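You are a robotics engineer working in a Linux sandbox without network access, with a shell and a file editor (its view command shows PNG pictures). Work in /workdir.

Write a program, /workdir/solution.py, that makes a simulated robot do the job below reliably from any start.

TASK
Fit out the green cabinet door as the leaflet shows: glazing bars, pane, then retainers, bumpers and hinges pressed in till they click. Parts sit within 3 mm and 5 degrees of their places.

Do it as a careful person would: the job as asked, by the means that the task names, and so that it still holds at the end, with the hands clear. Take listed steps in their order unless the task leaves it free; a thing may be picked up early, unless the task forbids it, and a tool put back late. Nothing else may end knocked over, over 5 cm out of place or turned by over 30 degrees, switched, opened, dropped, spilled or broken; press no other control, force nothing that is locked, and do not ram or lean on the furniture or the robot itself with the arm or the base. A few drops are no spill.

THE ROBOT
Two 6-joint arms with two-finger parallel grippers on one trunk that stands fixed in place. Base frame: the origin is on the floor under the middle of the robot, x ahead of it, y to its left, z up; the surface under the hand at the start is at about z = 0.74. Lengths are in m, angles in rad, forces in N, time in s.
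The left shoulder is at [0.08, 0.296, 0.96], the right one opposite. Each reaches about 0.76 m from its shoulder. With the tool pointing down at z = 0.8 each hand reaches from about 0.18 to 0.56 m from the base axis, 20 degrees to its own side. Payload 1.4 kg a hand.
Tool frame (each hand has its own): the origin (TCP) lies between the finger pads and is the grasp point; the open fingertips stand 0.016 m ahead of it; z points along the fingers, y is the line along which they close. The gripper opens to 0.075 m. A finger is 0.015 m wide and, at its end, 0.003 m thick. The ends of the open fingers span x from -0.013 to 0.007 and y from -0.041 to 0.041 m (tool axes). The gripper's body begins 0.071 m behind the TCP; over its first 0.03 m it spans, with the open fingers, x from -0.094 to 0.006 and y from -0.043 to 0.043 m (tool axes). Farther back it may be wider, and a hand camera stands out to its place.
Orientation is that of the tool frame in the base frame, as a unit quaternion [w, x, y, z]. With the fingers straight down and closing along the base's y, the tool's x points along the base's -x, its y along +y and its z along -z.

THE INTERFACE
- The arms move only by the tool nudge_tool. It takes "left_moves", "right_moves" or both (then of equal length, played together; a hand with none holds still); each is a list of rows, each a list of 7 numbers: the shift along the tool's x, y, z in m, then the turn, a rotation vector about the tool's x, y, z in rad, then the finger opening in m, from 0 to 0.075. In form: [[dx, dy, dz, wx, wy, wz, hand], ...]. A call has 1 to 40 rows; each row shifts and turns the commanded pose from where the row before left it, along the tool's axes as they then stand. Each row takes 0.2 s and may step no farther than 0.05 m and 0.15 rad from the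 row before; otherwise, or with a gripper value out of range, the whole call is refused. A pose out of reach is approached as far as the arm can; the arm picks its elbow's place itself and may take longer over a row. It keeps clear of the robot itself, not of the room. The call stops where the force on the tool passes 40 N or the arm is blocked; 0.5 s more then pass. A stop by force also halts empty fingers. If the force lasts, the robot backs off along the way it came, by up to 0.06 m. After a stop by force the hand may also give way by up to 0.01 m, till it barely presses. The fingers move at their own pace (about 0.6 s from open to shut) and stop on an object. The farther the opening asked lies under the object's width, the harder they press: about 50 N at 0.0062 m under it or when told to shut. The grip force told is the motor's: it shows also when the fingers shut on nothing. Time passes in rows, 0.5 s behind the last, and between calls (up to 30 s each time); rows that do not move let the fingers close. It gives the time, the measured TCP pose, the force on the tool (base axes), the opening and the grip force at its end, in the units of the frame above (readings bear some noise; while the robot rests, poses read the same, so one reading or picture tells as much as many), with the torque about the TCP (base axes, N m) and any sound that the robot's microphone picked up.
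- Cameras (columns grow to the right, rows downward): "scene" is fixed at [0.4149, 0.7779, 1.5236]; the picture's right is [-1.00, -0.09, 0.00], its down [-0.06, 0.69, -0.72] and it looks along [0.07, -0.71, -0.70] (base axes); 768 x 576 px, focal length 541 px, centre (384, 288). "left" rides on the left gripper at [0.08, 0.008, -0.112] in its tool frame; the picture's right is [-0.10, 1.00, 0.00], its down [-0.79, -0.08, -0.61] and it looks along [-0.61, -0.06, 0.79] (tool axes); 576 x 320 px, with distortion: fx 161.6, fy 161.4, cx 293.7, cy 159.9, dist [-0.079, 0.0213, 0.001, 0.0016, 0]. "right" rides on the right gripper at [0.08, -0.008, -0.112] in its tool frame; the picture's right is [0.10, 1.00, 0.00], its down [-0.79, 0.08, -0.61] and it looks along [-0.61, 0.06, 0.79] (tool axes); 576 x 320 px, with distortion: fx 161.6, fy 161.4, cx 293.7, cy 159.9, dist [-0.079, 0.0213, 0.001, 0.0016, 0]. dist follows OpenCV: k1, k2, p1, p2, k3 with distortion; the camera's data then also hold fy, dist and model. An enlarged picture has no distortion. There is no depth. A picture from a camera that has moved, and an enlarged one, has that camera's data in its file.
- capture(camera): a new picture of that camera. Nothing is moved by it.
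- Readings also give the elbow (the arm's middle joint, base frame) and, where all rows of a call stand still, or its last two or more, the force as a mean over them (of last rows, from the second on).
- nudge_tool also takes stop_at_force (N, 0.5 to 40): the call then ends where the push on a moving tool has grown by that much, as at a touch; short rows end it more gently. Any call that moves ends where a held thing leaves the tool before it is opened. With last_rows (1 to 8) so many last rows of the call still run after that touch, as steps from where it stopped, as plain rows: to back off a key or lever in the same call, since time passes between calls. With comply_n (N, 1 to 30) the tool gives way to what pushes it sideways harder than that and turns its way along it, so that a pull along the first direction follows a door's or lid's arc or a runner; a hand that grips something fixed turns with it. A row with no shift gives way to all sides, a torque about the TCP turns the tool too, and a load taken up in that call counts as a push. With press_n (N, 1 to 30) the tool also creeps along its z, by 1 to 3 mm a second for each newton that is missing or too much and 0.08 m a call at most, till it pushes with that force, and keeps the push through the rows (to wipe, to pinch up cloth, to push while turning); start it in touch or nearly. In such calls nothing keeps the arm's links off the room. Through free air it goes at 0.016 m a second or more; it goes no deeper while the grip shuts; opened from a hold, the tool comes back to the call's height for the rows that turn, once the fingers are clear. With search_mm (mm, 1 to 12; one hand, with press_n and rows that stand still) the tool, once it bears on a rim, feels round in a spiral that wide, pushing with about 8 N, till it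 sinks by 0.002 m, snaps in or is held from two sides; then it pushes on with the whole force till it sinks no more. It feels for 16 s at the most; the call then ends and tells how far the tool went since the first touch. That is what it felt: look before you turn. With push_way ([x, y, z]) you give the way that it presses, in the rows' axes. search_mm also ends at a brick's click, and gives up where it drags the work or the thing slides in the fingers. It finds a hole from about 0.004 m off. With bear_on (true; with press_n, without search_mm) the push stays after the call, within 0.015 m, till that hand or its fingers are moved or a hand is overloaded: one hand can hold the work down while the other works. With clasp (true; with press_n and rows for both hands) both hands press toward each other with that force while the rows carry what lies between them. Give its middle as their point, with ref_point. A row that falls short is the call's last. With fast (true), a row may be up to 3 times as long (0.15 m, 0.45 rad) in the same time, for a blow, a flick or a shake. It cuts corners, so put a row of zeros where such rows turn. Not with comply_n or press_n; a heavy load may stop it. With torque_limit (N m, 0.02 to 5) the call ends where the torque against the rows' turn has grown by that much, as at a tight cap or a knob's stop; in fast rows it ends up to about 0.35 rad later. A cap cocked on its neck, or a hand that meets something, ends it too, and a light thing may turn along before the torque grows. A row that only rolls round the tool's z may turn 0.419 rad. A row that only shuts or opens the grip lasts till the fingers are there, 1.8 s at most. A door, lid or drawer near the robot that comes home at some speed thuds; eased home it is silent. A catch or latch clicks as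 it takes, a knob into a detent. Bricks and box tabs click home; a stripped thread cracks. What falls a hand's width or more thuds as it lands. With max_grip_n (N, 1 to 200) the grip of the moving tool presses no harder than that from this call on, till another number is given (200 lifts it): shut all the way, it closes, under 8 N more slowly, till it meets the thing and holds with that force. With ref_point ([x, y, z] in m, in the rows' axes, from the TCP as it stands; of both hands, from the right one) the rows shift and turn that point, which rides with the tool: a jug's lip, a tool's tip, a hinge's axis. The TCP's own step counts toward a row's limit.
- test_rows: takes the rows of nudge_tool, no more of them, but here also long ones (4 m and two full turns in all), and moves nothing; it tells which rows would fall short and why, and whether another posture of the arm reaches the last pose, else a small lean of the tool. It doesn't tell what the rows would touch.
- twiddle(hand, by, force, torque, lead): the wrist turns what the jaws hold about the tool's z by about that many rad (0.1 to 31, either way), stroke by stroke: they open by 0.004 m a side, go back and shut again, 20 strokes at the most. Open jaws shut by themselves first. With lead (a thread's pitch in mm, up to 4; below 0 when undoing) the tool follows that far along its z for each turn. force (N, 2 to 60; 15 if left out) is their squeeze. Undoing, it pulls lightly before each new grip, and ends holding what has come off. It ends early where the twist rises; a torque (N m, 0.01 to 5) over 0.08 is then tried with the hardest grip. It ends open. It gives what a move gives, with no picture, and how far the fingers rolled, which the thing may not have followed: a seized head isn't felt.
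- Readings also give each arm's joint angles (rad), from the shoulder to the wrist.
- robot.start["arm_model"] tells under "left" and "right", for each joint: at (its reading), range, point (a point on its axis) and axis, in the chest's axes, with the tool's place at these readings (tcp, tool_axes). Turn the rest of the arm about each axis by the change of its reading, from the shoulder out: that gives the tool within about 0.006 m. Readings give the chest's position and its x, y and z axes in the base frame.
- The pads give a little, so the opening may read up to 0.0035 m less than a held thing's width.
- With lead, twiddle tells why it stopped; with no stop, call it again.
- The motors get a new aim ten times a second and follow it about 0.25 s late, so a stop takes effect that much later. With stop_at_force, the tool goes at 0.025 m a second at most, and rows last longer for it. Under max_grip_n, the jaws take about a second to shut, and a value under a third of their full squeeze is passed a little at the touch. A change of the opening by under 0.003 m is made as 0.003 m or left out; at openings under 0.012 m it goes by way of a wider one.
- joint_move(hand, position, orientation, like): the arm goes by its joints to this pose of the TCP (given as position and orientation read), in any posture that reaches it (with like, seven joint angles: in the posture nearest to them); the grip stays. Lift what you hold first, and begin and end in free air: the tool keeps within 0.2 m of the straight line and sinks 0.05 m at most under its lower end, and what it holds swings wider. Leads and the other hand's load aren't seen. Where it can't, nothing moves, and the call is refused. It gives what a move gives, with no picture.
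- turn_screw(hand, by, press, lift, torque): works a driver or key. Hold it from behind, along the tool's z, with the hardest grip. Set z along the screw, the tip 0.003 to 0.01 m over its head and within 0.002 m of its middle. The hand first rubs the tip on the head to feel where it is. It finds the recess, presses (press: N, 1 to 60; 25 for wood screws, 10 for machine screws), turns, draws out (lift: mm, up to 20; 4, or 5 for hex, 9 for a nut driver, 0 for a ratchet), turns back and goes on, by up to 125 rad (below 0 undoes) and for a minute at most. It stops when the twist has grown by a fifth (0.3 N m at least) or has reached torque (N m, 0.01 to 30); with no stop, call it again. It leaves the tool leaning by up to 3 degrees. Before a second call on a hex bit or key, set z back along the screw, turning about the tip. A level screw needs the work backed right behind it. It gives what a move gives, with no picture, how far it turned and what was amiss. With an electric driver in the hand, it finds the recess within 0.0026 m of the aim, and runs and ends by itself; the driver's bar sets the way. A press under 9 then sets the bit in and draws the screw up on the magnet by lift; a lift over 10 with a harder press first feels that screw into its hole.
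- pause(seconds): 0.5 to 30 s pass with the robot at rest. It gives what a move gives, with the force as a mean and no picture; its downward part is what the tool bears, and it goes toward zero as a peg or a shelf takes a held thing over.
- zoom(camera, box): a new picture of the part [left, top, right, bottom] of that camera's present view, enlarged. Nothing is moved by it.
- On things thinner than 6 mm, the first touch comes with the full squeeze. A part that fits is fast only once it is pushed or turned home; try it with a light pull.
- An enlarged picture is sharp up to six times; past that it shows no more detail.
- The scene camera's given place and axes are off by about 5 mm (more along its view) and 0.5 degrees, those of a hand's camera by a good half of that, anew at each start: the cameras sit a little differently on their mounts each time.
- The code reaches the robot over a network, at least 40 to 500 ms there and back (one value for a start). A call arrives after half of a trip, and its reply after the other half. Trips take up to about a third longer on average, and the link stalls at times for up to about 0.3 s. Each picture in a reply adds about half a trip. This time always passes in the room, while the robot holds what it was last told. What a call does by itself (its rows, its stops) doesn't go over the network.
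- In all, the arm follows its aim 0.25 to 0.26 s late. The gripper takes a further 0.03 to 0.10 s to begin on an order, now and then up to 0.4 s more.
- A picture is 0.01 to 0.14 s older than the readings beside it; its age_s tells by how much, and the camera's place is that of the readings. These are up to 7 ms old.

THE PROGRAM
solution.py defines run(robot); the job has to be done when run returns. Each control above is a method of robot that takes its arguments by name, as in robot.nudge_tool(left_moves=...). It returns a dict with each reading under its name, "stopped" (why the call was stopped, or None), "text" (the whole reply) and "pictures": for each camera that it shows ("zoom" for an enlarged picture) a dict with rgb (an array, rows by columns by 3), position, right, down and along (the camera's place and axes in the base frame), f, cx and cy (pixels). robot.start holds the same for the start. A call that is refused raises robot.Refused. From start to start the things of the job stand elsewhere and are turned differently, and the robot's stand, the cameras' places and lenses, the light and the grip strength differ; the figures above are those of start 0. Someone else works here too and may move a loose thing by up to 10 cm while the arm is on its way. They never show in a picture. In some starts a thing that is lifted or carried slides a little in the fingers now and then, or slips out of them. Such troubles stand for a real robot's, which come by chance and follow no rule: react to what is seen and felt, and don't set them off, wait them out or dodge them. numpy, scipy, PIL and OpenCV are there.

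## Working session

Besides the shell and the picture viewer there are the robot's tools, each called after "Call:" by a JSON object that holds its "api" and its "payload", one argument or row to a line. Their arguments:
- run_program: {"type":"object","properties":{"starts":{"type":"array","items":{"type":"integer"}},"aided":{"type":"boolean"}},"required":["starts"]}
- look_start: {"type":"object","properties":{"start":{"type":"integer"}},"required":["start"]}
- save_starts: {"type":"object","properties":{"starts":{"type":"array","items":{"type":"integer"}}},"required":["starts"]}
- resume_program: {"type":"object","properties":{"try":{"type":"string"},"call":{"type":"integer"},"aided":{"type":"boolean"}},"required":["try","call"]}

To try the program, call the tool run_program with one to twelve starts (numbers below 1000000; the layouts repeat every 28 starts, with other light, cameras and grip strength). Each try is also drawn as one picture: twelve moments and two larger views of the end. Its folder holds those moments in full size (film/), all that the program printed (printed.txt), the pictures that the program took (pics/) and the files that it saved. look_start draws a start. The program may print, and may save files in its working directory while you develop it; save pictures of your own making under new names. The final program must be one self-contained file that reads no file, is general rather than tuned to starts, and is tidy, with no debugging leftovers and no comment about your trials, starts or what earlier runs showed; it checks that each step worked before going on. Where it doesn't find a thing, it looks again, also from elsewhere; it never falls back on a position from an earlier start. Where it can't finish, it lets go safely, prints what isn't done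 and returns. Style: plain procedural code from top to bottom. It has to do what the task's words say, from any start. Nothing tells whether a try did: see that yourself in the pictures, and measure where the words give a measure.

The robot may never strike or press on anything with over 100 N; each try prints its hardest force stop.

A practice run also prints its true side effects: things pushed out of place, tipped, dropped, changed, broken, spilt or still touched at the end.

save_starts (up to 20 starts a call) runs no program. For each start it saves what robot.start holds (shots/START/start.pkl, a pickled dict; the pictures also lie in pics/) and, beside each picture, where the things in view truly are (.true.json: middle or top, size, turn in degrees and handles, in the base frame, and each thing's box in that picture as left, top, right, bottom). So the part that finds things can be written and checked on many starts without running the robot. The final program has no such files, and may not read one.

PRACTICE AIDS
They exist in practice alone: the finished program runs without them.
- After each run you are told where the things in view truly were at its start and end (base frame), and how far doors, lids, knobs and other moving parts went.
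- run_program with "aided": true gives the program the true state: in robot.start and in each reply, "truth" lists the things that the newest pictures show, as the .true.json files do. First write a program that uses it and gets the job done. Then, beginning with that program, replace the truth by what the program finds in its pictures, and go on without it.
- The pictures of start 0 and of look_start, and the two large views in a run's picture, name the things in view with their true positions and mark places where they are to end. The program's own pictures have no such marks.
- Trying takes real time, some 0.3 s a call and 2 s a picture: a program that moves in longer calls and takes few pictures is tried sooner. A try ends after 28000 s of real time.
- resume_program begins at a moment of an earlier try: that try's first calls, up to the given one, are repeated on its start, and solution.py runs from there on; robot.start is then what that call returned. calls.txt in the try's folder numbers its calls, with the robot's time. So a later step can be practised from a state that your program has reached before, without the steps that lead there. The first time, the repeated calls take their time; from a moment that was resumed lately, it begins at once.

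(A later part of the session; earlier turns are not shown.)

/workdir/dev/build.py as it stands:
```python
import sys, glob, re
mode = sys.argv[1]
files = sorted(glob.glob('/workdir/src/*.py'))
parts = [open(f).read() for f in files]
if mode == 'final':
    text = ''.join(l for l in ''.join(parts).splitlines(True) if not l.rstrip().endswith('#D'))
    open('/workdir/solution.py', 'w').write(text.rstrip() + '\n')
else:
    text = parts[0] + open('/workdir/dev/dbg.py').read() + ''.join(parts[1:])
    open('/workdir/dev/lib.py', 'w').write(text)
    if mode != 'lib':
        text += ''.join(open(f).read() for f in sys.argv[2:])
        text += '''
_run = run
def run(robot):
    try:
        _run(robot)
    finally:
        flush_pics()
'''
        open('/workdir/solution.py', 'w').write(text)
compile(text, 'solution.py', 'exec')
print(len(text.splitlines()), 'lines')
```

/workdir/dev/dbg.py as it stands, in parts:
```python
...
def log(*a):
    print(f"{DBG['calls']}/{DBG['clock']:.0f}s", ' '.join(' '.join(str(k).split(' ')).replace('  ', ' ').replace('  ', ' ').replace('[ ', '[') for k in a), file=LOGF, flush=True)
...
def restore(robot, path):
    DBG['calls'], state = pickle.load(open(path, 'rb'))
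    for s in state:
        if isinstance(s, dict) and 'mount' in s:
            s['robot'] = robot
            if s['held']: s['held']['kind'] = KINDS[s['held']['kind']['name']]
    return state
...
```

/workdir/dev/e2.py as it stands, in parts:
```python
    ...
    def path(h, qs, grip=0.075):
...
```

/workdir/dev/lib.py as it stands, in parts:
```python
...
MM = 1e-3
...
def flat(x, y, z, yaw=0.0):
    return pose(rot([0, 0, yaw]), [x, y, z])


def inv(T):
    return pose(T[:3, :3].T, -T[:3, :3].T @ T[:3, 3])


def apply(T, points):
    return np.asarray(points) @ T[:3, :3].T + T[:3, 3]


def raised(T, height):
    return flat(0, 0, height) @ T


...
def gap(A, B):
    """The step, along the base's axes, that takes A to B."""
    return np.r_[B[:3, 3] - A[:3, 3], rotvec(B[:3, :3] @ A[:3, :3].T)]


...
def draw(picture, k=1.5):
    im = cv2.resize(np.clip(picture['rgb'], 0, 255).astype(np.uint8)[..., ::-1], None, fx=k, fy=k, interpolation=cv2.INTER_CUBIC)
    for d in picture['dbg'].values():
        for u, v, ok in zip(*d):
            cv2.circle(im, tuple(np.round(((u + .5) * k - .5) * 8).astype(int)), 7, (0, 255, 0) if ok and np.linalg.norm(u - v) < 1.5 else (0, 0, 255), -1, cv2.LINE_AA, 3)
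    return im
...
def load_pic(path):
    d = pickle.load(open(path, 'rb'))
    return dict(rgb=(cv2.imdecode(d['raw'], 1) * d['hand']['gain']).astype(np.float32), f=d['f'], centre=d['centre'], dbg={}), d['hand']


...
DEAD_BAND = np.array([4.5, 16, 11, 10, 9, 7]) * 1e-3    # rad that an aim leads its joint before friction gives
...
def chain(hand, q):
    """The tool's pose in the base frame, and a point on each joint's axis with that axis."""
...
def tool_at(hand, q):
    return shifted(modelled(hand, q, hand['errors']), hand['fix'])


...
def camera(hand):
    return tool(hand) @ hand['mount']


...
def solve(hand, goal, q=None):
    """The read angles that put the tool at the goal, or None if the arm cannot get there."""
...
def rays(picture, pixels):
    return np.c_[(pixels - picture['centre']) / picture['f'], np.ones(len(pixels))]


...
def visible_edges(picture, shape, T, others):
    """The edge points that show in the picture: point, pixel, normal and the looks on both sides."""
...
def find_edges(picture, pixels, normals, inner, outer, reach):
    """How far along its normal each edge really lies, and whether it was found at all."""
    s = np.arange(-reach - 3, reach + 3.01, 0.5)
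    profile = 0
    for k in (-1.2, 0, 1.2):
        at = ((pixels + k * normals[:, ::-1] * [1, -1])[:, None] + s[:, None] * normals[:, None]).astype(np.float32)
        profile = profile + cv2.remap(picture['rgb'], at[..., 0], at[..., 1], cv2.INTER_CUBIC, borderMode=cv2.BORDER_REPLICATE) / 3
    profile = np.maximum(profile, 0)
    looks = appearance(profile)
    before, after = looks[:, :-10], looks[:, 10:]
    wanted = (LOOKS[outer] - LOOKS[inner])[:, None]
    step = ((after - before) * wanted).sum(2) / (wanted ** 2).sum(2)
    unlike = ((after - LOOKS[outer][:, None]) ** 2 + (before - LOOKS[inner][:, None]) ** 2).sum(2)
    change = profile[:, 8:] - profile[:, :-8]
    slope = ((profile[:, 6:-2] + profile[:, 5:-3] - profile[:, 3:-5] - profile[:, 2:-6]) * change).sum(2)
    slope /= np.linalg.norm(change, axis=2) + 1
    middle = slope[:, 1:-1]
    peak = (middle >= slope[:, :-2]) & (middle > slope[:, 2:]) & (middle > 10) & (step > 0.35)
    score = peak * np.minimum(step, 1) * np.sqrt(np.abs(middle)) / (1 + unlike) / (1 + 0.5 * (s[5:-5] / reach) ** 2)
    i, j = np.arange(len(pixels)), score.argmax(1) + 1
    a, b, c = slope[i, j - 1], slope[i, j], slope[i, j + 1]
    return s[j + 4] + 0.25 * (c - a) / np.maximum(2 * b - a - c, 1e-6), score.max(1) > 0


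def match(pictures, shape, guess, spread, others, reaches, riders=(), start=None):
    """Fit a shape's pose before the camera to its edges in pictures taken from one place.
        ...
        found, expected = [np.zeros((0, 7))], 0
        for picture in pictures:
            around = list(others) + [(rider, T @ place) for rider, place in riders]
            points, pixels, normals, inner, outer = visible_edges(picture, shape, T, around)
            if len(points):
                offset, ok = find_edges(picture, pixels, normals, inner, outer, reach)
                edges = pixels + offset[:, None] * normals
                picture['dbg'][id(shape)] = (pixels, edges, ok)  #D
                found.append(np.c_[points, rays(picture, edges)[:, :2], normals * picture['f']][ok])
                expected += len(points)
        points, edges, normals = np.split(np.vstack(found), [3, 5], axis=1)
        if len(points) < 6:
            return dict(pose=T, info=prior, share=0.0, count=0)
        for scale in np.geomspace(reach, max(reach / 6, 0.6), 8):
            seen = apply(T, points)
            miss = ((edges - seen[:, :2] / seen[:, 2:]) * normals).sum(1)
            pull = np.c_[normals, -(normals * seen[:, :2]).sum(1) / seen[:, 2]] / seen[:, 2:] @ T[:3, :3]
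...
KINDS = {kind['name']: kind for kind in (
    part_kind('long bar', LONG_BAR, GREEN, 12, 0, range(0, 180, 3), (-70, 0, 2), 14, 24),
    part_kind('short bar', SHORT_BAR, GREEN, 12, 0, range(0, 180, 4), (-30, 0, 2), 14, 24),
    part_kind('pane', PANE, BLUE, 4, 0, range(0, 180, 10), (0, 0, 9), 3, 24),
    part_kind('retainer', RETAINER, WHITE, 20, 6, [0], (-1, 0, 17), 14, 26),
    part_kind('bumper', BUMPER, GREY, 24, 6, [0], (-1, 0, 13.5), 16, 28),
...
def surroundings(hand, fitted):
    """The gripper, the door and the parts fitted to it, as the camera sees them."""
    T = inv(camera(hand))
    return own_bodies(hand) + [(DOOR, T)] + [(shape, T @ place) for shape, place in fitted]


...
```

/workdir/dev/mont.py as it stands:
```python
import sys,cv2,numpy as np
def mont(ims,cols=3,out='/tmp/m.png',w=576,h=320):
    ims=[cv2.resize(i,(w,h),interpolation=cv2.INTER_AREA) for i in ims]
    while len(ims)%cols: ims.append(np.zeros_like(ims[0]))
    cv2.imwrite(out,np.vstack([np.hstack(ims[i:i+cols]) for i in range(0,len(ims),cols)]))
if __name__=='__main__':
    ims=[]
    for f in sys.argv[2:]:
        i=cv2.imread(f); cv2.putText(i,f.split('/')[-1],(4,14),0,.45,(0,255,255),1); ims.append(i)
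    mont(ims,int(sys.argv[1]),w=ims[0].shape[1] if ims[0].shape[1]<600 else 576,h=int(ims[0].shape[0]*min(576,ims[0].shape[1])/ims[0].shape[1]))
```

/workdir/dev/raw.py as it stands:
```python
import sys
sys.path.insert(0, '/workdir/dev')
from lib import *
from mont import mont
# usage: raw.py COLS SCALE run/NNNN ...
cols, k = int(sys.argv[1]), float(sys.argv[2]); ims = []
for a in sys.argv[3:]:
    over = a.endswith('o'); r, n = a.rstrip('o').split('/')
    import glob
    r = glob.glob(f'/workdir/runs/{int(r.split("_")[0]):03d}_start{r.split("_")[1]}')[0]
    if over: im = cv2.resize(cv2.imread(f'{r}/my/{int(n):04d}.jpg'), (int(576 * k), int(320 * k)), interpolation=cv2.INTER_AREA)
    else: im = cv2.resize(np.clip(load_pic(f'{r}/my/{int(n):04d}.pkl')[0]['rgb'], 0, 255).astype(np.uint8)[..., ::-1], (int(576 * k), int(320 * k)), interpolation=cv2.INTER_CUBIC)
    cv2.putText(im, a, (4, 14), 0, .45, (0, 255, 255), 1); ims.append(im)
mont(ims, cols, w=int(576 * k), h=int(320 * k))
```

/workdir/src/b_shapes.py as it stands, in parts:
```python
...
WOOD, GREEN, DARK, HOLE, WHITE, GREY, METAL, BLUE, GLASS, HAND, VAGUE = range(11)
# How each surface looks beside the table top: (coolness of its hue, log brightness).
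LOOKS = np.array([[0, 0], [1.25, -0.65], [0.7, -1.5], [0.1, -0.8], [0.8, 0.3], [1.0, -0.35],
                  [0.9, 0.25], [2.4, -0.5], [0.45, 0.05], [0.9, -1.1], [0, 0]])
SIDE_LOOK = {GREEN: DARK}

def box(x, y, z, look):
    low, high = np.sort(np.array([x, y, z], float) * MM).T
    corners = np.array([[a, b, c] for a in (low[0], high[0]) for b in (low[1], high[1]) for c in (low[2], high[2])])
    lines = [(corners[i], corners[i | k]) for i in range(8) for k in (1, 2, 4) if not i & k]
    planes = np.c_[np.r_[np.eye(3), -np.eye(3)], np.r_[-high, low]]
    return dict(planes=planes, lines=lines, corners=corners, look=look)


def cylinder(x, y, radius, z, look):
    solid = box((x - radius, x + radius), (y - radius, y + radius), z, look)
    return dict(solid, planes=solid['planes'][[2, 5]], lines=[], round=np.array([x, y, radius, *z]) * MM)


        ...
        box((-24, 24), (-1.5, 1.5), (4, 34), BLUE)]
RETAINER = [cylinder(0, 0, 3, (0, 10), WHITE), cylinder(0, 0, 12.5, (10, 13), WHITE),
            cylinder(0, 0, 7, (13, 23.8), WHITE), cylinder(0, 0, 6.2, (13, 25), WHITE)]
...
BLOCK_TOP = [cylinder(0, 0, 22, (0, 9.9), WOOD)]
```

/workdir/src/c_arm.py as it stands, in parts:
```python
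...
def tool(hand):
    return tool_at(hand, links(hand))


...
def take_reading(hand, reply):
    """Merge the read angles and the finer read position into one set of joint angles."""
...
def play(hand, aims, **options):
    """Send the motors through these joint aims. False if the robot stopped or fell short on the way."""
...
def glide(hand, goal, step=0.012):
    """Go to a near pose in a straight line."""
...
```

```bash
cd /workdir; grep -E "  part" runs/010_start0/log.txt | tail -12 | cut -c1-100 | grep -v "^2[45]/\|^34/"; grep -E "^(106|113)/" runs/010_start14/log.txt | cut -c1-100; sed -n '93,100p' runs/010_start14/calls.txt | cut -c1-400; python3 dev/raw.py 3 1.1 10_0/28o 10_0/30o 10_14/106o 10_14/35 10_14/39o 10_14/42o 10_14/41o 10_14/51 10_14/97o
```

```text
28/42s  part 0.86 131 [-155.4 449.7 6.9] [-1. -2.1 1. 0.7 1.9 0. ]
30/44s  part 0.57 93 [-154.1 451.2 6.7] [1.7 1.1 -0.2 4. 0.2 -0. ]
37/61s  part 0.87 123 [-155.4 449.4 7. ] [-0.4 -2. 1.1 0.3 2. 0. ]
39/62s  part 0.55 94 [-156.8 450.6 7.8] [-0.9 1.5 0.9 0.4 1.8 0. ]
106/167s  part 0.57 58 [-40.7 421. 4.9] [3. 0.5 -1. -0.1 0.2 0. ]
106/167s TROUBLE the bumper is no longer where it was
113/180s  part 0.67 60 [-42.6 421.5 6.3] [0.2 1.3 0.5 0.4 -0.1 -0. ]
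93 144.1 s nudge_tool
94 146.4 s nudge_tool
95 149.1 s nudge_tool
96 149.4 s zoom
97 149.9 s zoom
98 152.4 s nudge_tool
99 154.3 s nudge_tool
100 154.6 s zoom
```

View /tmp/m.png

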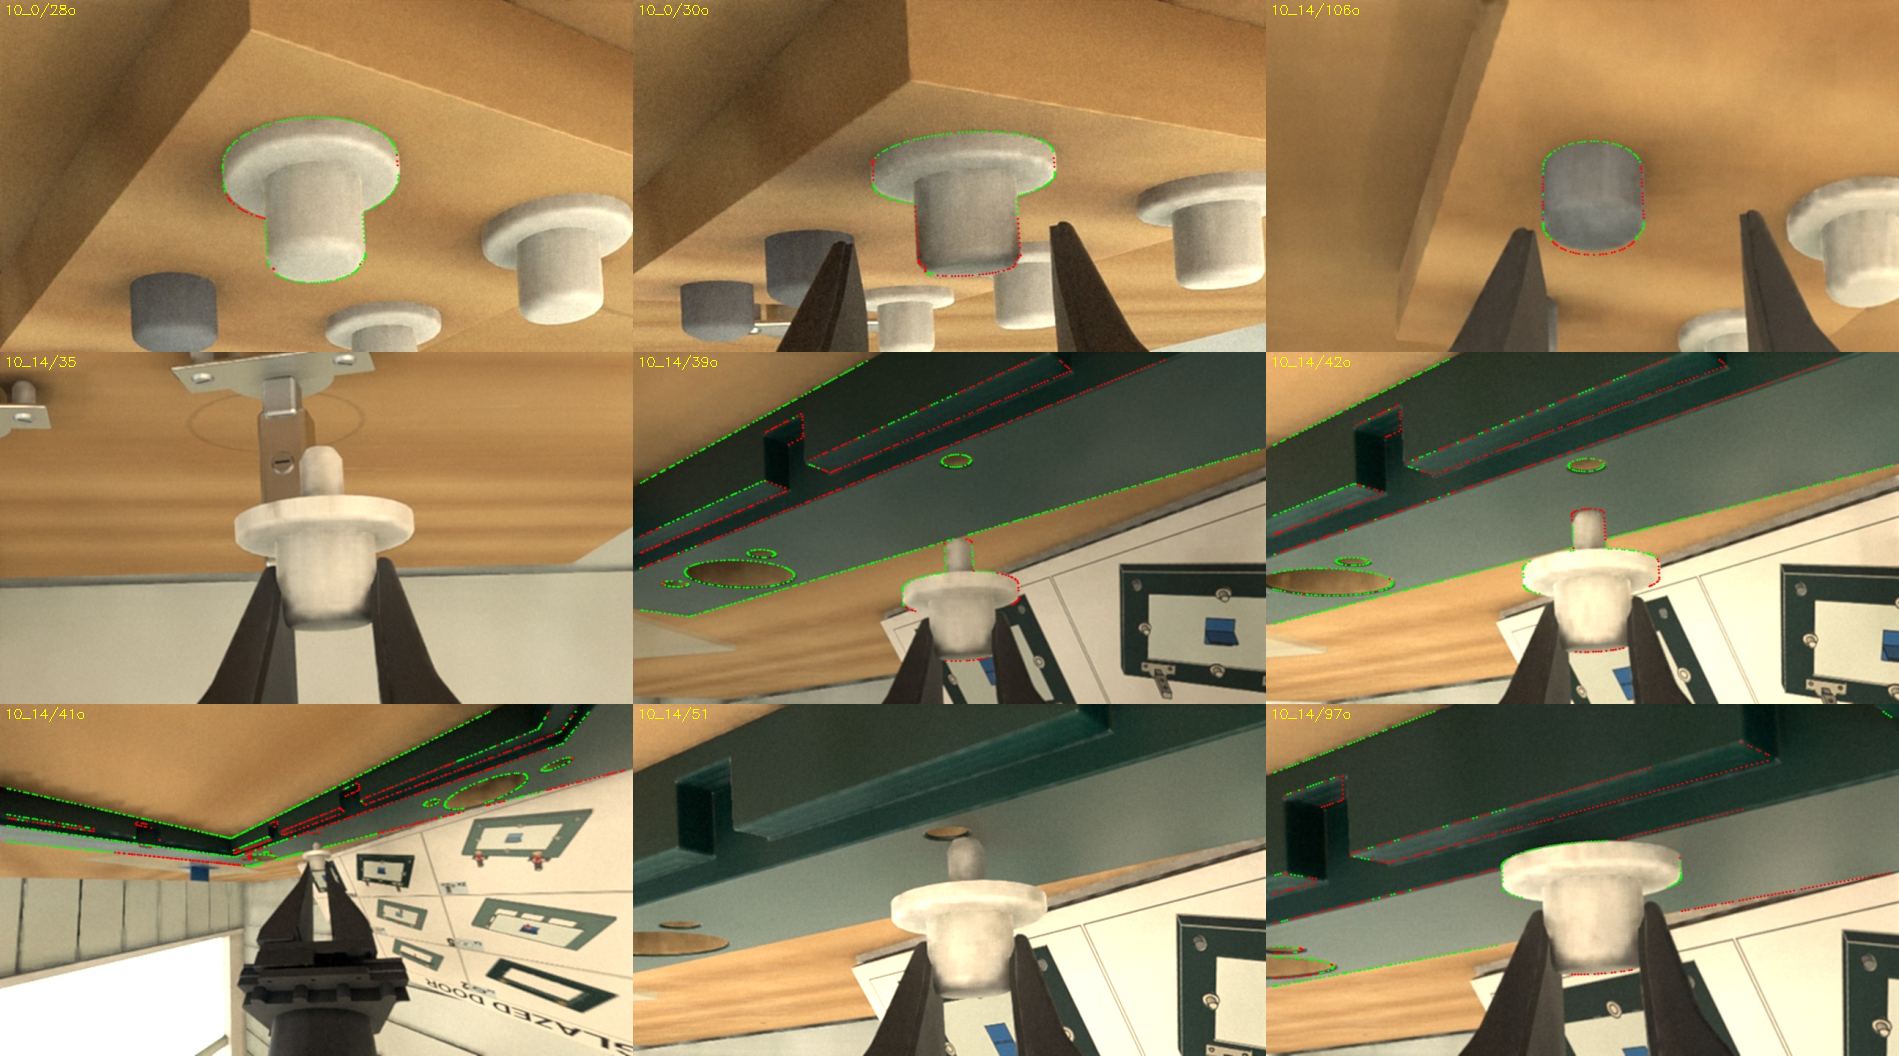

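```bash
cd /workdir; python3 - <<'EOF'
import sys; sys.path.insert(0, 'dev')
from lib import *
for n in (42, 51, 97, 100, 103, 106):
    p, h = load_pic(f'runs/010_start14/my/{n:04d}.pkl')
    print(n, 'q', np.round(h['q'] * 1e3), 'aim-q', (h['aim'] - h['q']) * 1e3, 'pose-aim', gap(chain(h, h['aim'])[0], h['aim_pose']) * 1e3)
print(h['limits'] * 1e3)
EOF
grep -n "reach" runs/00[2-7]*/printed.txt runs/00[2-7]*/log.txt 2>/dev/null | cut -c1-260 | head
```

```text
42 q [ 559. 1136.  972.  150. 1545.    5.] aim-q [ -1.   18.4  -7.2 -12.9   6.2  -3.7] pose-aim [0. 0. 0. 0. 0. 0.]
51 q [ 552. 1155.  990.   87. 1543.    3.] aim-q [-0.  24.3 -1.6 17.3 -4.9  1.4] pose-aim [ 0.  0.  0.  0. -0. -0.]
97 q [ 557. 1161. 1007.   87. 1544.    3.] aim-q [  0.4  24.8 -14.1  54.5   0.9   0.5] pose-aim [ 0.  0.  0.  0.  0. -0.]
100 q [ 554. 1073. 1108.   70. 1543.    2.] aim-q [   1.7    3.4 -141.1  122.4    0.     2.1] pose-aim [ 0.  0.  0. -0.  0. -0.]
103 q [ -20.  206. 1635. 1124. 1555.  -24.] aim-q [  18.1   26.  -128.1   99.2    8.6   16.9] pose-aim [ 0.  0.  0. -0.  0.  0.]
106 q [-184.  529. 2009.   59. 1552.  -17.] aim-q [ 24.4  -7.9 -64.   84.7  10.   21.4] pose-aim [ 0.  0.  0.  0. -0. -0.]
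[[-2583.1  3019.4]
 [-1535.9  2059.5]
 [   34.9  3054.3]
 [-1535.9  1535.9]
 [   34.9  3106.7]
 [-2059.5  2059.5]]
runs/003_start0/printed.txt:76:every row is in reach
```

```bash
cd /workdir; cat > dev/e9.py <<'EOF'
def run(robot):
    _, hand = load_pic('/workdir/runs/010_start14/my/0097.pkl'); hand['robot'] = robot
    def row(r):
        reply = robot.nudge_tool(left_moves=r); take_reading(hand, reply)
        log('aim-q', (hand['aim'] - hand['q']) * 1e3, 'tool', tool(hand)[:3, 3] * 1e3, hand['force'], reply['clock'])
    log(robot.test_rows(left_moves=[[0, 0, 0, 0, 0, 0, 0.0]])['text'][-200:])
    log(robot.test_rows(left_moves=[[0, 0, 0, 0, 0, 0, 0.026]])['text'][-200:])
    row([[0, 0, 0, 0, 0, 0, 0.0]])
    row([[0, 0, 0, 0, 0, 0, 0.0]])
    row([[0, 0, 0, 0, 0, 0, 0.026]])
    glide(hand, raised(tool(hand), 0.04))
    row([[0, 0, 0, 0, 0, 0, 0.026]])
EOF
python3 dev/build.py dev dev/e9.py
```

```text
923 lines
```

Call:
{"api": "resume_program", "payload": {
  "try": "010_start14",
  "call": 97
}}

```text
start 14: the program ran to its end; ended at 158 s after 7 calls; force stops 0; side effects: none; picture: runs/011_start14/film.png
truly, at the start (base frame, m): long glazing bar middle [0.471, 0.196, 0.746], turned 2.0 degrees; short glazing bar middle [0.554, 0.238, 0.746], turned -93.0 degrees; short glazing bar middle [0.476, 0.288, 0.746], turned -96.0 degrees; clear pane middle [0.645, -0.394, 0.757], turned -29.0 degrees; glass retainer middle [0.458, 0.429, 0.758], turned -106.0 degrees; glass retainer middle [0.508, 0.415, 0.758], turned -106.0 degrees; glass retainer middle [0.558, 0.401, 0.758], turned -106.0 degrees; glass retainer middle [0.445, 0.383, 0.758], turned -106.0 degrees; stem bumper middle [0.495, 0.369, 0.757], turned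 -106.0 degrees; stem bumper middle [0.545, 0.355, 0.757], turned -106.0 degrees; cup hinge middle [0.691, 0.283, 0.78], turned -93.0 degrees; cup hinge middle [0.647, 0.398, 0.78], turned -71.0 degrees; fittings block middle [0.501, 0.392, 0.748], turned -106.0 degrees; green door frame middle [0.535, -0.05, 0.751], turned -90.0 degrees
truly, at the end (base frame, m): long glazing bar middle [0.471, 0.196, 0.746], turned 2.0 degrees; short glazing bar middle [0.554, 0.238, 0.746], turned -93.0 degrees; short glazing bar middle [0.476, 0.288, 0.746], turned -96.0 degrees; clear pane middle [0.645, -0.394, 0.757], turned -29.0 degrees; glass retainer middle [0.458, 0.429, 0.758], turned -106.0 degrees; glass retainer middle [0.508, 0.415, 0.758], turned -106.0 degrees; glass retainer middle [0.558, 0.401, 0.758], turned -106.0 degrees; glass retainer middle [0.621, -0.049, 0.766], turned -159.0 degrees; stem bumper middle [0.495, 0.369, 0.757], turned -106.0 degrees; stem bumper middle [0.545, 0.354, 0.757], turned -106.0 degrees; cup hinge middle [0.691, 0.283, 0.78], turned -93.0 degrees; cup hinge middle [0.647, 0.398, 0.78], turned -71.0 degrees; green door frame middle [0.534, -0.049, 0.751], turned -90.0 degrees; leaflet middle [0.834, -0.018, 0.873], turned -75.0 degrees
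```

```bash
cd /workdir; cat runs/011*/log.txt | cut -c1-250
```

```text
0/0s every row is in reach
0/0s every row is in reach
1/152s aim-q [0.5 24.7 -12.8 54.3 1.4 0.3] tool [80.3 5.1 43.4] [-4.6 4. 2.7] 151.8
2/153s aim-q [0.5 24.7 -12.8 54.3 1.4 0.3] tool [80.3 5.1 43.4] [-5.9 3.7 1.6] 152.9
3/155s  !! None ["left hand out of reach, approached as far as the arm can: row 1 (row 1: the arm can't take that pose from this posture; short by 0.0 m and 0.07 rad)"]
3/155s aim-q [0.8 26.2 -12.3 54.4 1.7 1.8] tool [80.7 4.9 44.5] [-1.8 -0.3 -0.5] 155.0
4/157s  !! None ['heard: pop']
5/158s aim-q [1.4 43.7 -171.1 181.1 0.2 2.5] tool [78. 6.5 83.4] [5.9 -4.2 -2. ] 158.1
```

```bash
cd /workdir; python3 - <<'EOF'
import sys; sys.path.insert(0, 'dev')
from lib import *
p, h = load_pic(f'runs/010_start14/my/0097.pkl')
print('lead before', gap(chain(h, h['q'])[0], h['aim_pose']) * 1e3)
goal = raised(tool(h), 0.04); q = solve(h, goal)
print(q * 1e3, (q - h['q']) * 1e3)
aim = q + np.sign(q - h['q']) * 0.85 * DEAD_BAND
qq = aim - np.array([1.4, 43.7, -171.1, 181.1, 0.2, 2.5]) * 1e-3
print('after', gap(chain(h, qq)[0], chain(h, aim)[0]) * 1e3, gap(tool_at(h, qq), goal) * 1e3)
p, h = load_pic(f'runs/010_start14/my/0100.pkl')
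print('run 10', gap(chain(h, h['q'])[0], h['aim_pose']) * 1e3)
EOF
```

```text
lead before [ -9.3   5.6 -18.5  34.7  55.3   0.6]
[ 556.1 1091.   979.   184.  1543.4    3.9] [ -0.5 -70.  -27.7  97.2  -0.2   0.8]
after [ 4.2 -3.7 11.7 26.6 46.8  0.3] [ 1.6 -3.3  1.1 42.6 54.  -1.3]
run 10 [ 10.9  -8.1  34.8  -9.4 -12.1  -0.4]
```

```bash
cd /workdir; cat > dev/e9.py <<'EOF'
def run(robot):
    left, right, target = restore(robot, '/workdir/runs/010_start14/ck_retainer.pkl'); hand = left
    glide(hand, raised(tool(hand), 0.02))
    q0 = hand['q'].copy(); rng = np.random.default_rng(0)
    for joints, back, n in (([4, 5], 0.02, 1), ([4, 5], 0.02, 3), ([4, 5], 0.012, 1), ([4, 5], 0.03, 6), ([1, 3], 0.02, 3), ([1, 3], 0.02, 1), ([0, 2], 0.015, 3)):
        m = np.zeros(6); m[joints] = 1; m[3] *= -1
        out = []
        for k in range(7):
            q = np.where(m != 0, q0 + rng.normal(0, 0.003, 6), hand['q'])
            a = q - m * (back + DEAD_BAND)
            play(hand, [a, a] + [q + m * (DEAD_BAND - back * (1 - (i + 1) / n)) for i in range(n)])
            out.append(((hand['aim'] - hand['q']) * 1e3))
        out = np.array(out)
        log(joints, back, n, out[:, joints[0]], out[:, joints[1]], 'others', np.abs(out[:, m == 0]).max(0))
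EOF
python3 dev/build.py dev dev/e9.py
```

```text
925 lines
```

Call:
{"api": "resume_program", "payload": {
  "try": "010_start14",
  "call": 42
}}

```text
start 14: the program ran to its end; ended at 160 s after 50 calls; force stops 0; side effects: glass button3 is still touched; picture: runs/012_start14/film.png
truly, at the start (base frame, m): long glazing bar middle [0.471, 0.196, 0.746], turned 2.0 degrees; short glazing bar middle [0.554, 0.238, 0.746], turned -93.0 degrees; short glazing bar middle [0.476, 0.288, 0.746], turned -96.0 degrees; clear pane middle [0.645, -0.394, 0.757], turned -29.0 degrees; glass retainer middle [0.458, 0.429, 0.758], turned -106.0 degrees; glass retainer middle [0.508, 0.415, 0.758], turned -106.0 degrees; glass retainer middle [0.558, 0.401, 0.758], turned -106.0 degrees; glass retainer middle [0.445, 0.383, 0.758], turned -106.0 degrees; stem bumper middle [0.495, 0.369, 0.757], turned -106.0 degrees; stem bumper middle [0.545, 0.355, 0.757], turned -106.0 degrees; cup hinge middle [0.691, 0.283, 0.78], turned -93.0 degrees; cup hinge middle [0.647, 0.398, 0.78], turned -71.0 degrees; fittings block middle [0.501, 0.392, 0.748], turned -106.0 degrees; green door frame middle [0.535, -0.05, 0.751], turned -90.0 degrees
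truly, at the end (base frame, m): long glazing bar middle [0.471, 0.196, 0.746], turned 2.0 degrees; short glazing bar middle [0.554, 0.238, 0.746], turned -93.0 degrees; short glazing bar middle [0.476, 0.288, 0.746], turned -96.0 degrees; clear pane middle [0.645, -0.394, 0.757], turned -29.0 degrees; glass retainer middle [0.458, 0.429, 0.758], turned -106.0 degrees; glass retainer middle [0.508, 0.415, 0.758], turned -106.0 degrees; glass retainer middle [0.558, 0.401, 0.758], turned -106.0 degrees; glass retainer middle [0.618, -0.044, 0.788], turned -151.0 degrees; stem bumper middle [0.495, 0.369, 0.757], turned -106.0 degrees; stem bumper middle [0.545, 0.354, 0.757], turned -106.0 degrees; cup hinge middle [0.691, 0.283, 0.78], turned -93.0 degrees; cup hinge middle [0.647, 0.398, 0.78], turned -71.0 degrees; green door frame middle [0.536, -0.05, 0.751], turned -90.0 degrees; leaflet middle [0.834, -0.018, 0.873], turned -75.0 degrees
```

```bash
cd /workdir; cat runs/012*/log.txt | cut -c1-250
```

```text
50/82s [4, 5] 0.02 1 [10.7 10.4 13. 10.5 13.3 11.3 9. ] [8.8 6.7 7.1 6.7 6.7 5.8 10.2] others [0.4 2.9 2.2 1.9]
57/95s [4, 5] 0.02 3 [14.7 14.5 11.8 7.8 11.1 8.5 9. ] [8.5 10.3 6.1 9.2 13.1 9.3 10.3] others [1.7 0.7 2.2 0.6]
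64/105s [4, 5] 0.012 1 [6.3 9.2 12.4 11. 10.2 9.6 15.5] [8.3 7.7 9.2 10.2 7.2 6.4 6.8] others [1.9 1. 1.3 1.6]
71/122s [4, 5] 0.03 6 [14.8 12.9 17. 13.2 11.3 15.8 15.8] [9.1 9.4 10.8 9.4 4.8 8.5 9.9] others [1.6 1.6 9.3 3.7]
78/136s [1, 3] 0.02 3 [19.4 18.2 16.4 23.6 18.5 17. 17. ] [-10.2 -4.1 -2.5 3.9 -10.7 -7.4 -9.6] others [1.2 11.3 2. 0.9]
85/146s [1, 3] 0.02 1 [16.2 12.3 16.8 20.1 18.7 19.2 22.3] [-10.6 -6.9 -11.9 -5.1 -11.1 -3.3 -17.8] others [3.2 13.8 2.6 1.3]
92/159s [0, 2] 0.015 3 [4.6 5.9 4.2 4.2 3.3 4.2 4.5] [-4.7 -8.4 10.3 9.2 -1. 8.8 -10.6] others [1.6 5.2 2.2 1.6]
```

```bash
cd /workdir; cat > dev/ed.py <<'EOF'
def sub(f, a, b):
    f = '/workdir/' + f
    s = open(f).read(); assert s.count(a) == 1, (f, a, s.count(a)); open(f, 'w').write(s.replace(a, b))
def cut(f, start, end, new=''):
    f = '/workdir/' + f
    s = open(f).read(); i = s.index(start); j = s.index(end, i + 1) if end else len(s); open(f, 'w').write(s[:i] + new + s[j:])
EOF
python3 - <<'EOF'
import sys; sys.path.insert(0, 'dev')
from ed import *
cut('src/b_shapes.py', "# How each surface looks", "SIDE_LOOK", '''# How each surface looks beside the table top: the coolness of its hue, its log brightness and their spreads.
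LOOKS = np.array([[0, -0.1, 0.15, 0.35], [1.25, -0.6, 0.3, 0.45], [1.1, -1.5, 0.6, 0.45], [0.1, -0.6, 0.3, 0.6],
                  [0.75, 0.15, 0.2, 0.45], [1.0, -0.5, 0.2, 0.4], [0.85, 0.2, 0.2, 0.4], [2.4, -0.5, 0.5, 0.5],
                  [0.45, 0, 0.15, 0.35]])
''')
cut('src/d_see.py', "    wanted = (LOOKS[outer]", "    change = profile", '''    inner, outer = LOOKS[inner][:, None], LOOKS[outer][:, None]
    wanted = (outer - inner)[..., :2]
    telling = wanted / (outer ** 2 + inner ** 2)[..., 2:]
    step = ((after - before) * telling).sum(2) / (wanted * telling).sum(2)
    unlike = (((after - outer[..., :2]) / outer[..., 2:]) ** 2 + ((before - inner[..., :2]) / inner[..., 2:]) ** 2).sum(2) / 6
''')
sub('src/d_see.py', "(middle > 10) & (step > 0.35)", "(middle > 6) & (step > 0.25)")
sub('src/d_see.py', "found.append(np.c_[points, rays(picture, edges)[:, :2], normals * picture['f']][ok])",
  "slack = np.maximum(1, picture['f'] * 0.22 * MM / apply(T, points)[:, 2:])\n                found.append(np.c_[points, rays(picture, edges)[:, :2], normals * picture['f'] / slack][ok])")
EOF
python3 dev/build.py lib
cat > dev/t3.py <<'EOF'
# refit dimensions of round parts from close-ups
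import sys, glob, re
sys.path.insert(0, '/workdir/dev')
from lib import *
from mont import mont
np.set_printoptions(precision=2)
name = sys.argv[1]; kind = KINDS[name]; shape = kind['shape']
data, ims, keys = [], [], {}
for run in sys.argv[2:]:
    cur = None
    for l in open(run + '/log.txt'):
        if 'PICK' in l: cur = name in l; yaw = np.radians(float(l.split('yaw')[1].split()[0]))
        m = re.match(r'(\d+)/\d+s +(part|held) (\S+) (\d+) \[([^\]]*)\]', l)
        if not m or not cur or int(m[4]) < 35: continue
        pic, hand = load_pic(f'{run}/my/{int(m[1]):04d}.pkl')
        if pic['f'] < 500: continue
        if m[2] == 'part':
            T = inv(camera(hand)) @ flat(*np.array(m[5].split(), float) * 1e-3, yaw); riders = [(BLOCK_TOP, np.eye(4))] if kind['rest'] else []
        else:
            if not hand['held'] or hand['held']['kind']['name'] != name: continue
            T = inv(hand['mount']) @ hand['held']['pose']; riders = []
        hand['held'] = None; others = surroundings(hand, [])
        fit = match([pic], shape, T, [0.01] * 3 + [0.004, 0.004 if riders else 0.03, 0.05 if name == 'hinge' else 1e-4], others, (12, 8, 5, 3), riders)
        T = fit['pose']; print(m[1], m[2], round(fit['share'], 2), fit['count'], end=' | '); ims.append(draw(pic, 2)[60:-60, 376:-376])
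        points, pixels, normals, inner, outer = visible_edges(pic, shape, T, others + [(r, T) for r, _ in riders])
        off, ok = find_edges(pic, pixels, normals, inner, outer, 5)
        seen = apply(T, points); n = normals * pic['f']
        pull = np.c_[n, -(n * seen[:, :2]).sum(1) / seen[:, 2]] / seen[:, 2:] @ T[:3, :3]
        cs = []
        for p, u in zip(points[ok], pull[ok]):
            c = {}
            for i, s in enumerate(shape):
                if 'round' in s:
                    r = s['round']; d = p[:2] - r[:2]
                    if abs(np.linalg.norm(d) - r[2]) < 1e-6 and r[3] - 1e-6 < p[2] < r[4] + 1e-6:
                        c[(i, 'r%.1f' % (r[2] * 1e3))] = u[:2] @ d / r[2]
                        if r[1]: c[(i, 'cx')] = u[0]; c[(i, 'cy')] = u[1]
                        for z in r[3:]:
                            if abs(p[2] - z) < 1e-7: c[(i, 'z%.1f' % (z * 1e3))] = u[2]
                        break
                elif (p >= s['corners'][0] - 1e-7).all() and (p <= s['corners'][-1] + 1e-7).all():
                    for a in range(3):
                        for v in s['corners'][[0, -1], a]:
                            if abs(p[a] - v) < 1e-7: c[(i, 'xyz'[a] + '%.1f' % (v * 1e3))] = u[a]
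                    break
            cs.append(c)
            for k in c: keys.setdefault(k, len(keys))
        data.append((points[ok], off[ok], pull[ok], cs))
print()
mont(ims[:15], 5, w=380, h=494)
x = np.zeros(len(keys)); poses = [np.zeros(6) for d in data]; Bs = []
for pts, off, pull, cs in data:
    B = np.zeros((len(pts), len(keys)))
    for i, c in enumerate(cs):
        for k, v in c.items(): B[i, keys[k]] = v
    Bs.append(B)
fixed = {'retainer': [(1, 'r12.5'), (1, 'z10.0')], 'bumper': [(1, 'r8.0'), (1, 'z10.0')], 'hinge': [(1, 'y33.0'), (1, 'y-33.0'), (1, 'z12.0'), (5, 'cx')]}[name]
for scale in (4, 3, 2, 1.5, 1.5, 1.5):
    H = np.diag([1 / (1e-6 if k in fixed else 1e-3) ** 2 for k in keys]); g = np.zeros(len(keys)); keep = []
    for (pts, off, pull, cs), B, p in zip(data, Bs, poses):
        A = np.c_[pull, np.cross(pts, pull)]
        w = 1 / (1 + ((off - A @ p - B @ x) / scale) ** 2) ** 2
        Ai = np.linalg.inv(A.T @ (A * w[:, None]) + np.diag([0, 0, 0, 1e5, 1e5, 1e3])); AB = A.T @ (B * w[:, None]); Ao = A.T @ (w * off)
        H += B.T @ (B * w[:, None]) - AB.T @ Ai @ AB; g += B.T @ (w * off) - AB.T @ Ai @ Ao; keep.append((Ai, AB, Ao))
    x = np.linalg.solve(H, g); poses = [Ai @ (Ao - AB @ x) for Ai, AB, Ao in keep]
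sd = np.sqrt(np.diag(np.linalg.inv(H)))
print('; '.join('%s %s %+.2f(%.2f)' % (k[0], k[1], x[i] * 1e3, sd[i] * 1e3) for k, i in sorted(keys.items(), key=str)))
EOF
for n in hinge bumper retainer; do python3 dev/t3.py $n runs/009* runs/010*; cp /tmp/m.png /tmp/$n.png; done
```

```text
908 lines

89 part 0.76 78 | 51 part 0.76 74 | 106 part 0.67 64 | 113 part 0.77 71 | 
1 r8.0 +0.00(0.00); 1 z10.0 +0.00(0.00); 1 z20.5 -1.29(0.09); 2 r7.0 +0.20(0.09); 2 z22.0 -1.72(0.09)
76 part 0.97 136 | 78 part 1.0 159 | 37 part 1.0 136 | 39 part 0.99 141 | 28 part 0.95 140 | 30 part 0.76 119 | 37 part 0.92 134 | 39 part 0.78 125 | 27 part 0.97 145 | 29 part 0.91 144 | 35 held 0.72 86 | 39 held 0.42 42 | 42 held 0.5 51 | 51 held 0.57 57 | 97 held 0.79 63 | 
0 r3.0 +0.02(0.03); 0 z0.0 +0.60(0.06); 1 r12.5 +0.00(0.00); 1 z10.0 +0.00(0.00); 1 z13.0 -0.37(0.03); 2 r7.0 -0.01(0.01); 2 z23.8 -0.10(0.05); 3 r6.2 -0.00(0.04); 3 z25.0 -0.17(0.04)Traceback (most recent call last):
  File "/workdir/dev/t3.py", line 50, in <module>
    mont(ims[:15], 5, w=380, h=494)
    ~~~~^^^^^^^^^^^^^^^^^^^^^^^^^^^
  File "/workdir/dev/mont.py", line 5, in mont
    cv2.imwrite(out,np.vstack([np.hstack(ims[i:i+cols]) for i in range(0,len(ims),cols)]))
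                    ~~~~~~~~~^^^^^^^^^^^^^^^^^^^^^^^^^^^^^^^^^^^^^^^^^^^^^^^^^^^^^^^^^^^^
    return _nx.concatenate(arrs, 0, dtype=dtype, casting=casting)
           ~~~~~~~~~~~~~~~^^^^^^^^^^^^^^^^^^^^^^^^^^^^^^^^^^^^^^^
ValueError: need at least one array to concatenate
```

```bash
cd /workdir; sed -i "s/pic\['f'\] < 500/pic['f'] < 300/" dev/t3.py; python3 dev/t3.py hinge runs/009* runs/010*; python3 - <<'EOF'
import cv2, numpy as np
a = cv2.imread('/tmp/m.png'); b = cv2.imread('/tmp/bumper.png'); cv2.imwrite('/tmp/m.png', np.vstack([a[:494], b]))
EOF
```

```text
98 part 0.87 109 | 100 part 0.76 107 | 106 held 0.83 114 | 113 held 0.83 114 | 117 held 0.76 101 | 60 part 0.89 104 | 62 part 0.83 114 | 67 held 0.83 115 | 74 held 0.78 103 | 80 held 0.89 117 | 
1 x-19.5 +0.45(0.24); 1 x1.5 +0.77(0.25); 1 y-33.0 +0.00(0.00); 1 y33.0 +0.00(0.00); 1 z12.0 +0.00(0.00); 1 z13.5 -0.15(0.11); 2 r18.5 +0.07(0.09); 2 z13.5 +0.17(0.15); 5 cx +0.00(0.00); 5 cy +0.31(0.06); 5 r4.0 -0.08(0.05); 5 z2.0 -0.52(0.19); 6 cx +0.14(0.36); 6 cy -0.61(0.10); 6 r4.0 -0.15(0.05); 6 z2.0 -0.67(0.24)
```

View /tmp/m.png

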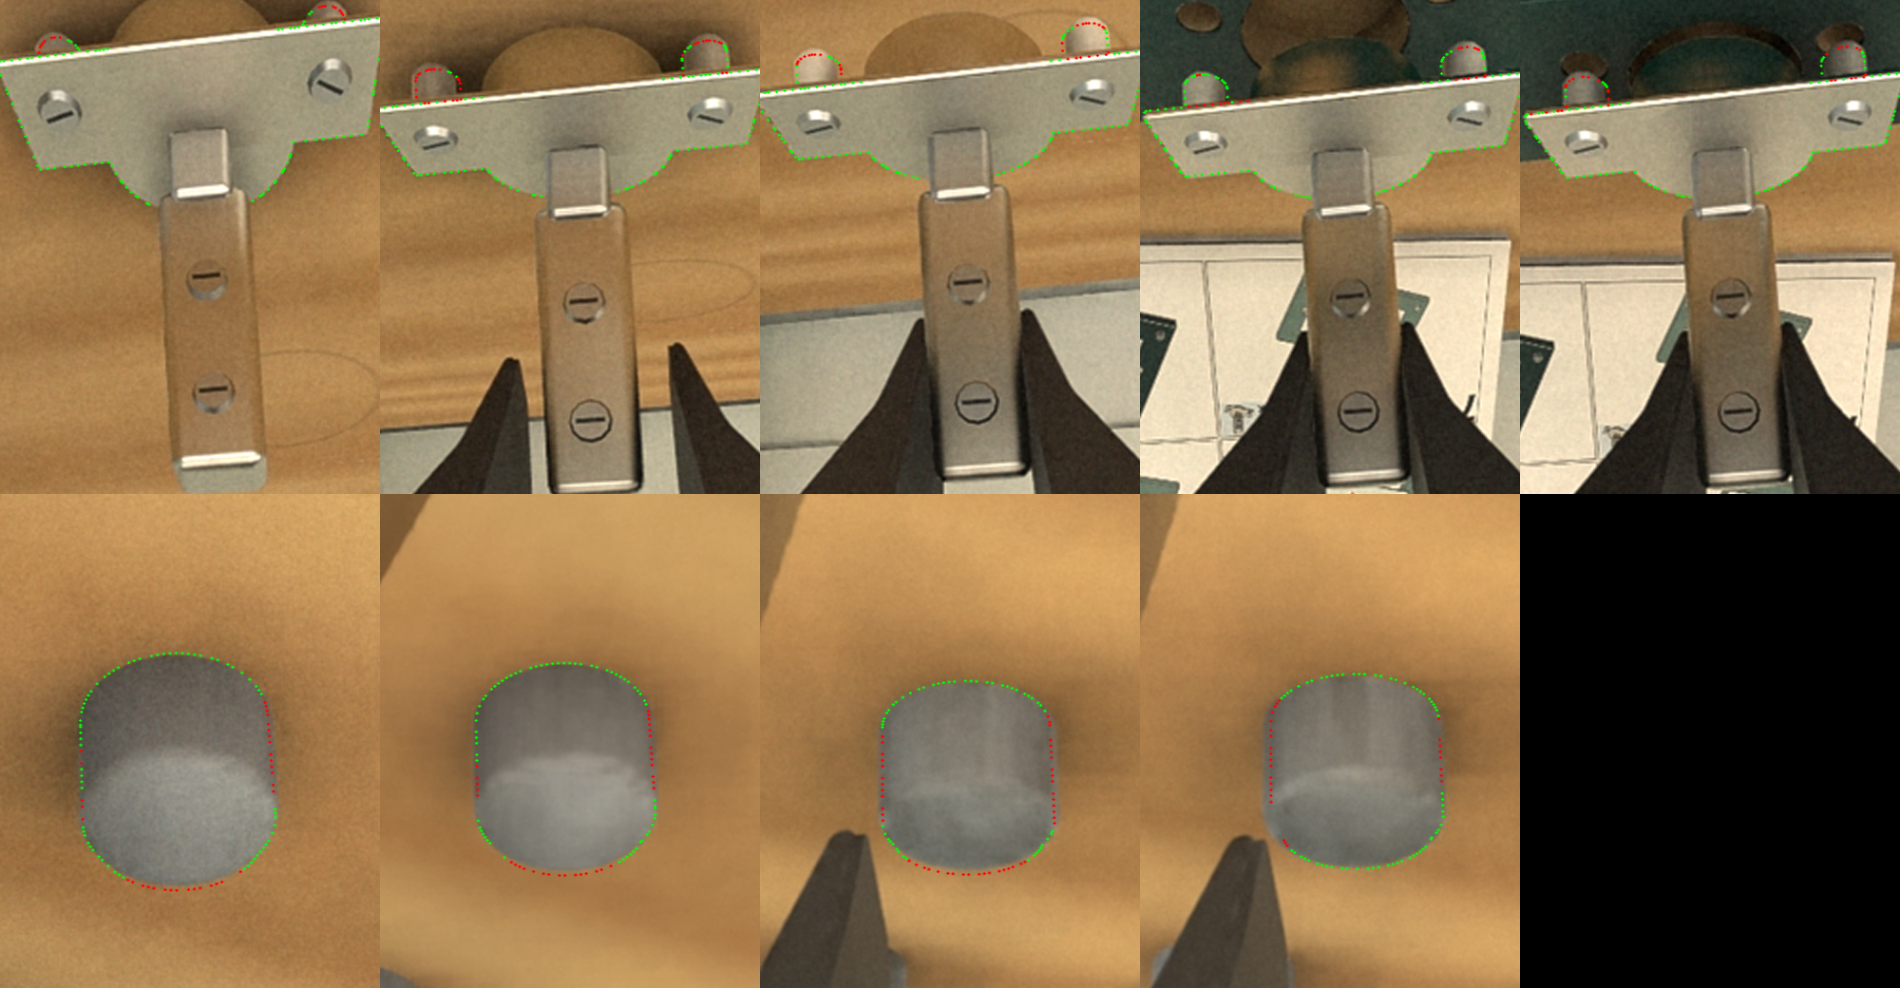

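```bash
cd /workdir; python3 - <<'EOF'
import sys; sys.path.insert(0, 'dev')
from ed import *
cut('src/b_shapes.py', "RETAINER = [", "BLOCK_TOP", '''STEM = [(3, 0.9), (2.1, 0)]
RETAINER = [cylinder(0, 0, r, (z, 10), WHITE) for r, z in STEM] + [
    cylinder(0, 0, r, (10, z), WHITE) for r, z in ((12.5, 12.7), (7, 23.7), (6.2, 24.9))]
BUMPER = [cylinder(0, 0, r, (z, 11.7), GREY) for r, z in STEM] + [
    cylinder(0, 0, r, (11.7, z), GREY) for r, z in ((8, 20.9), (7.2, 22))]
HINGE = [cylinder(0, 0, 17.2, (0, 12), VAGUE), box((-18.9, 2.1), (-32.4, 32.4), (12, 13.5), METAL),
         cylinder(0, 0, 18.2, (12, 13.5), METAL), box((-5, 8), (-6, 6), (13, 26), VAGUE),
         box((-2, 12), (-8, 8), (24, 79.5), VAGUE)] + [cylinder(-9.5, y, 3.8, (1.6, 12), WHITE) for y in (24.5, -24.5)]
''')
import glob
from lib import *
for run in sorted(glob.glob('runs/008*')) + sorted(glob.glob('runs/009*')):
    rows = {'left': [], 'right': []}; last = None
    for f in sorted(glob.glob(run + '/my/*.pkl')):
        h = pickle.load(open(f, 'rb'))['hand']
        if last is not None and last['name'] == h['name'] and np.abs(h['q'] - last['q']).max() > 0.03:
            rows[h['name']].append(np.r_[np.where(np.abs(h['q'] - last['q']) > 0.05, np.sign(h['q'] - last['q']), 0), (h['aim'] - h['q']) * 1e3])
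        last = h
        if '009' in run and int(f[-8:-4]) > 34: break
    for n, r in rows.items():
        if not r: continue
        r = np.array(r)
        print(run[5:], n[0], ' | '.join('/'.join('%.0f~%.0f' % (r[r[:, j] == s, 6 + j].mean(), r[r[:, j] == s, 6 + j].std()) if (r[:, j] == s).any() else '-' for s in (1, -1)) for j in range(6)))
EOF
```

```text
008_start0 l 6~0/-5~2 | 8~1/-13~3 | 8~2/-7~3 | 9~2/-12~2 | 8~0/-13~3 | 11~2/-11~3
008_start0 r 5~0/-5~1 | 12~0/-14~6 | 5~5/-13~1 | 14~4/-10~4 | 10~2/-11~4 | 7~1/-9~4
008_start13 l 4~0/-4~1 | 8~2/-16~4 | 9~4/-6~2 | 12~2/-12~5 | 8~0/-9~2 | 6~0/-8~2
008_start13 r 4~0/-6~2 | 14~1/-18~3 | 6~5/-16~1 | 10~1/-6~3 | 9~2/-11~3 | 8~1/-11~1
008_start14 l 6~0/-4~2 | 9~2/-15~1 | 10~2/-3~5 | 9~2/-13~3 | 11~2/-8~2 | 12~4/-8~2
008_start14 r 5~0/-6~3 | 10~2/-12~1 | 6~3/-6~2 | 6~3/-9~5 | 13~0/-13~1 | 10~1/-10~5
008_start17 l 4~0/-5~1 | 13~2/-17~2 | 4~5/-13~4 | 13~2/-5~4 | 9~0/-11~1 | 7~2/-7~0
008_start17 r 2~0/-3~2 | 13~1/-15~5 | 9~4/-13~1 | 12~0/-13~6 | 10~4/-9~2 | 8~3/-7~1
008_start18 l 5~0/-4~3 | 13~1/-17~1 | 11~3/-10~6 | 15~4/-14~3 | 9~1/-8~2 | 7~1/-9~0
008_start18 r 2~0/-6~2 | 12~3/-16~5 | 7~5/-6~5 | 6~3/-8~6 | 5~3/-7~4 | 4~2/-5~1
009_start0 l 3~2/-7~1 | 14~2/-17~3 | 8~2/-15~6 | 13~6/-10~3 | 5~3/-10~2 | 7~2/-12~2
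009_start13 l 1~0/-4~3 | 15~3/-19~5 | 7~5/-15~6 | 17~2/-8~5 | 5~1/-7~2 | 1~2/-8~4
```

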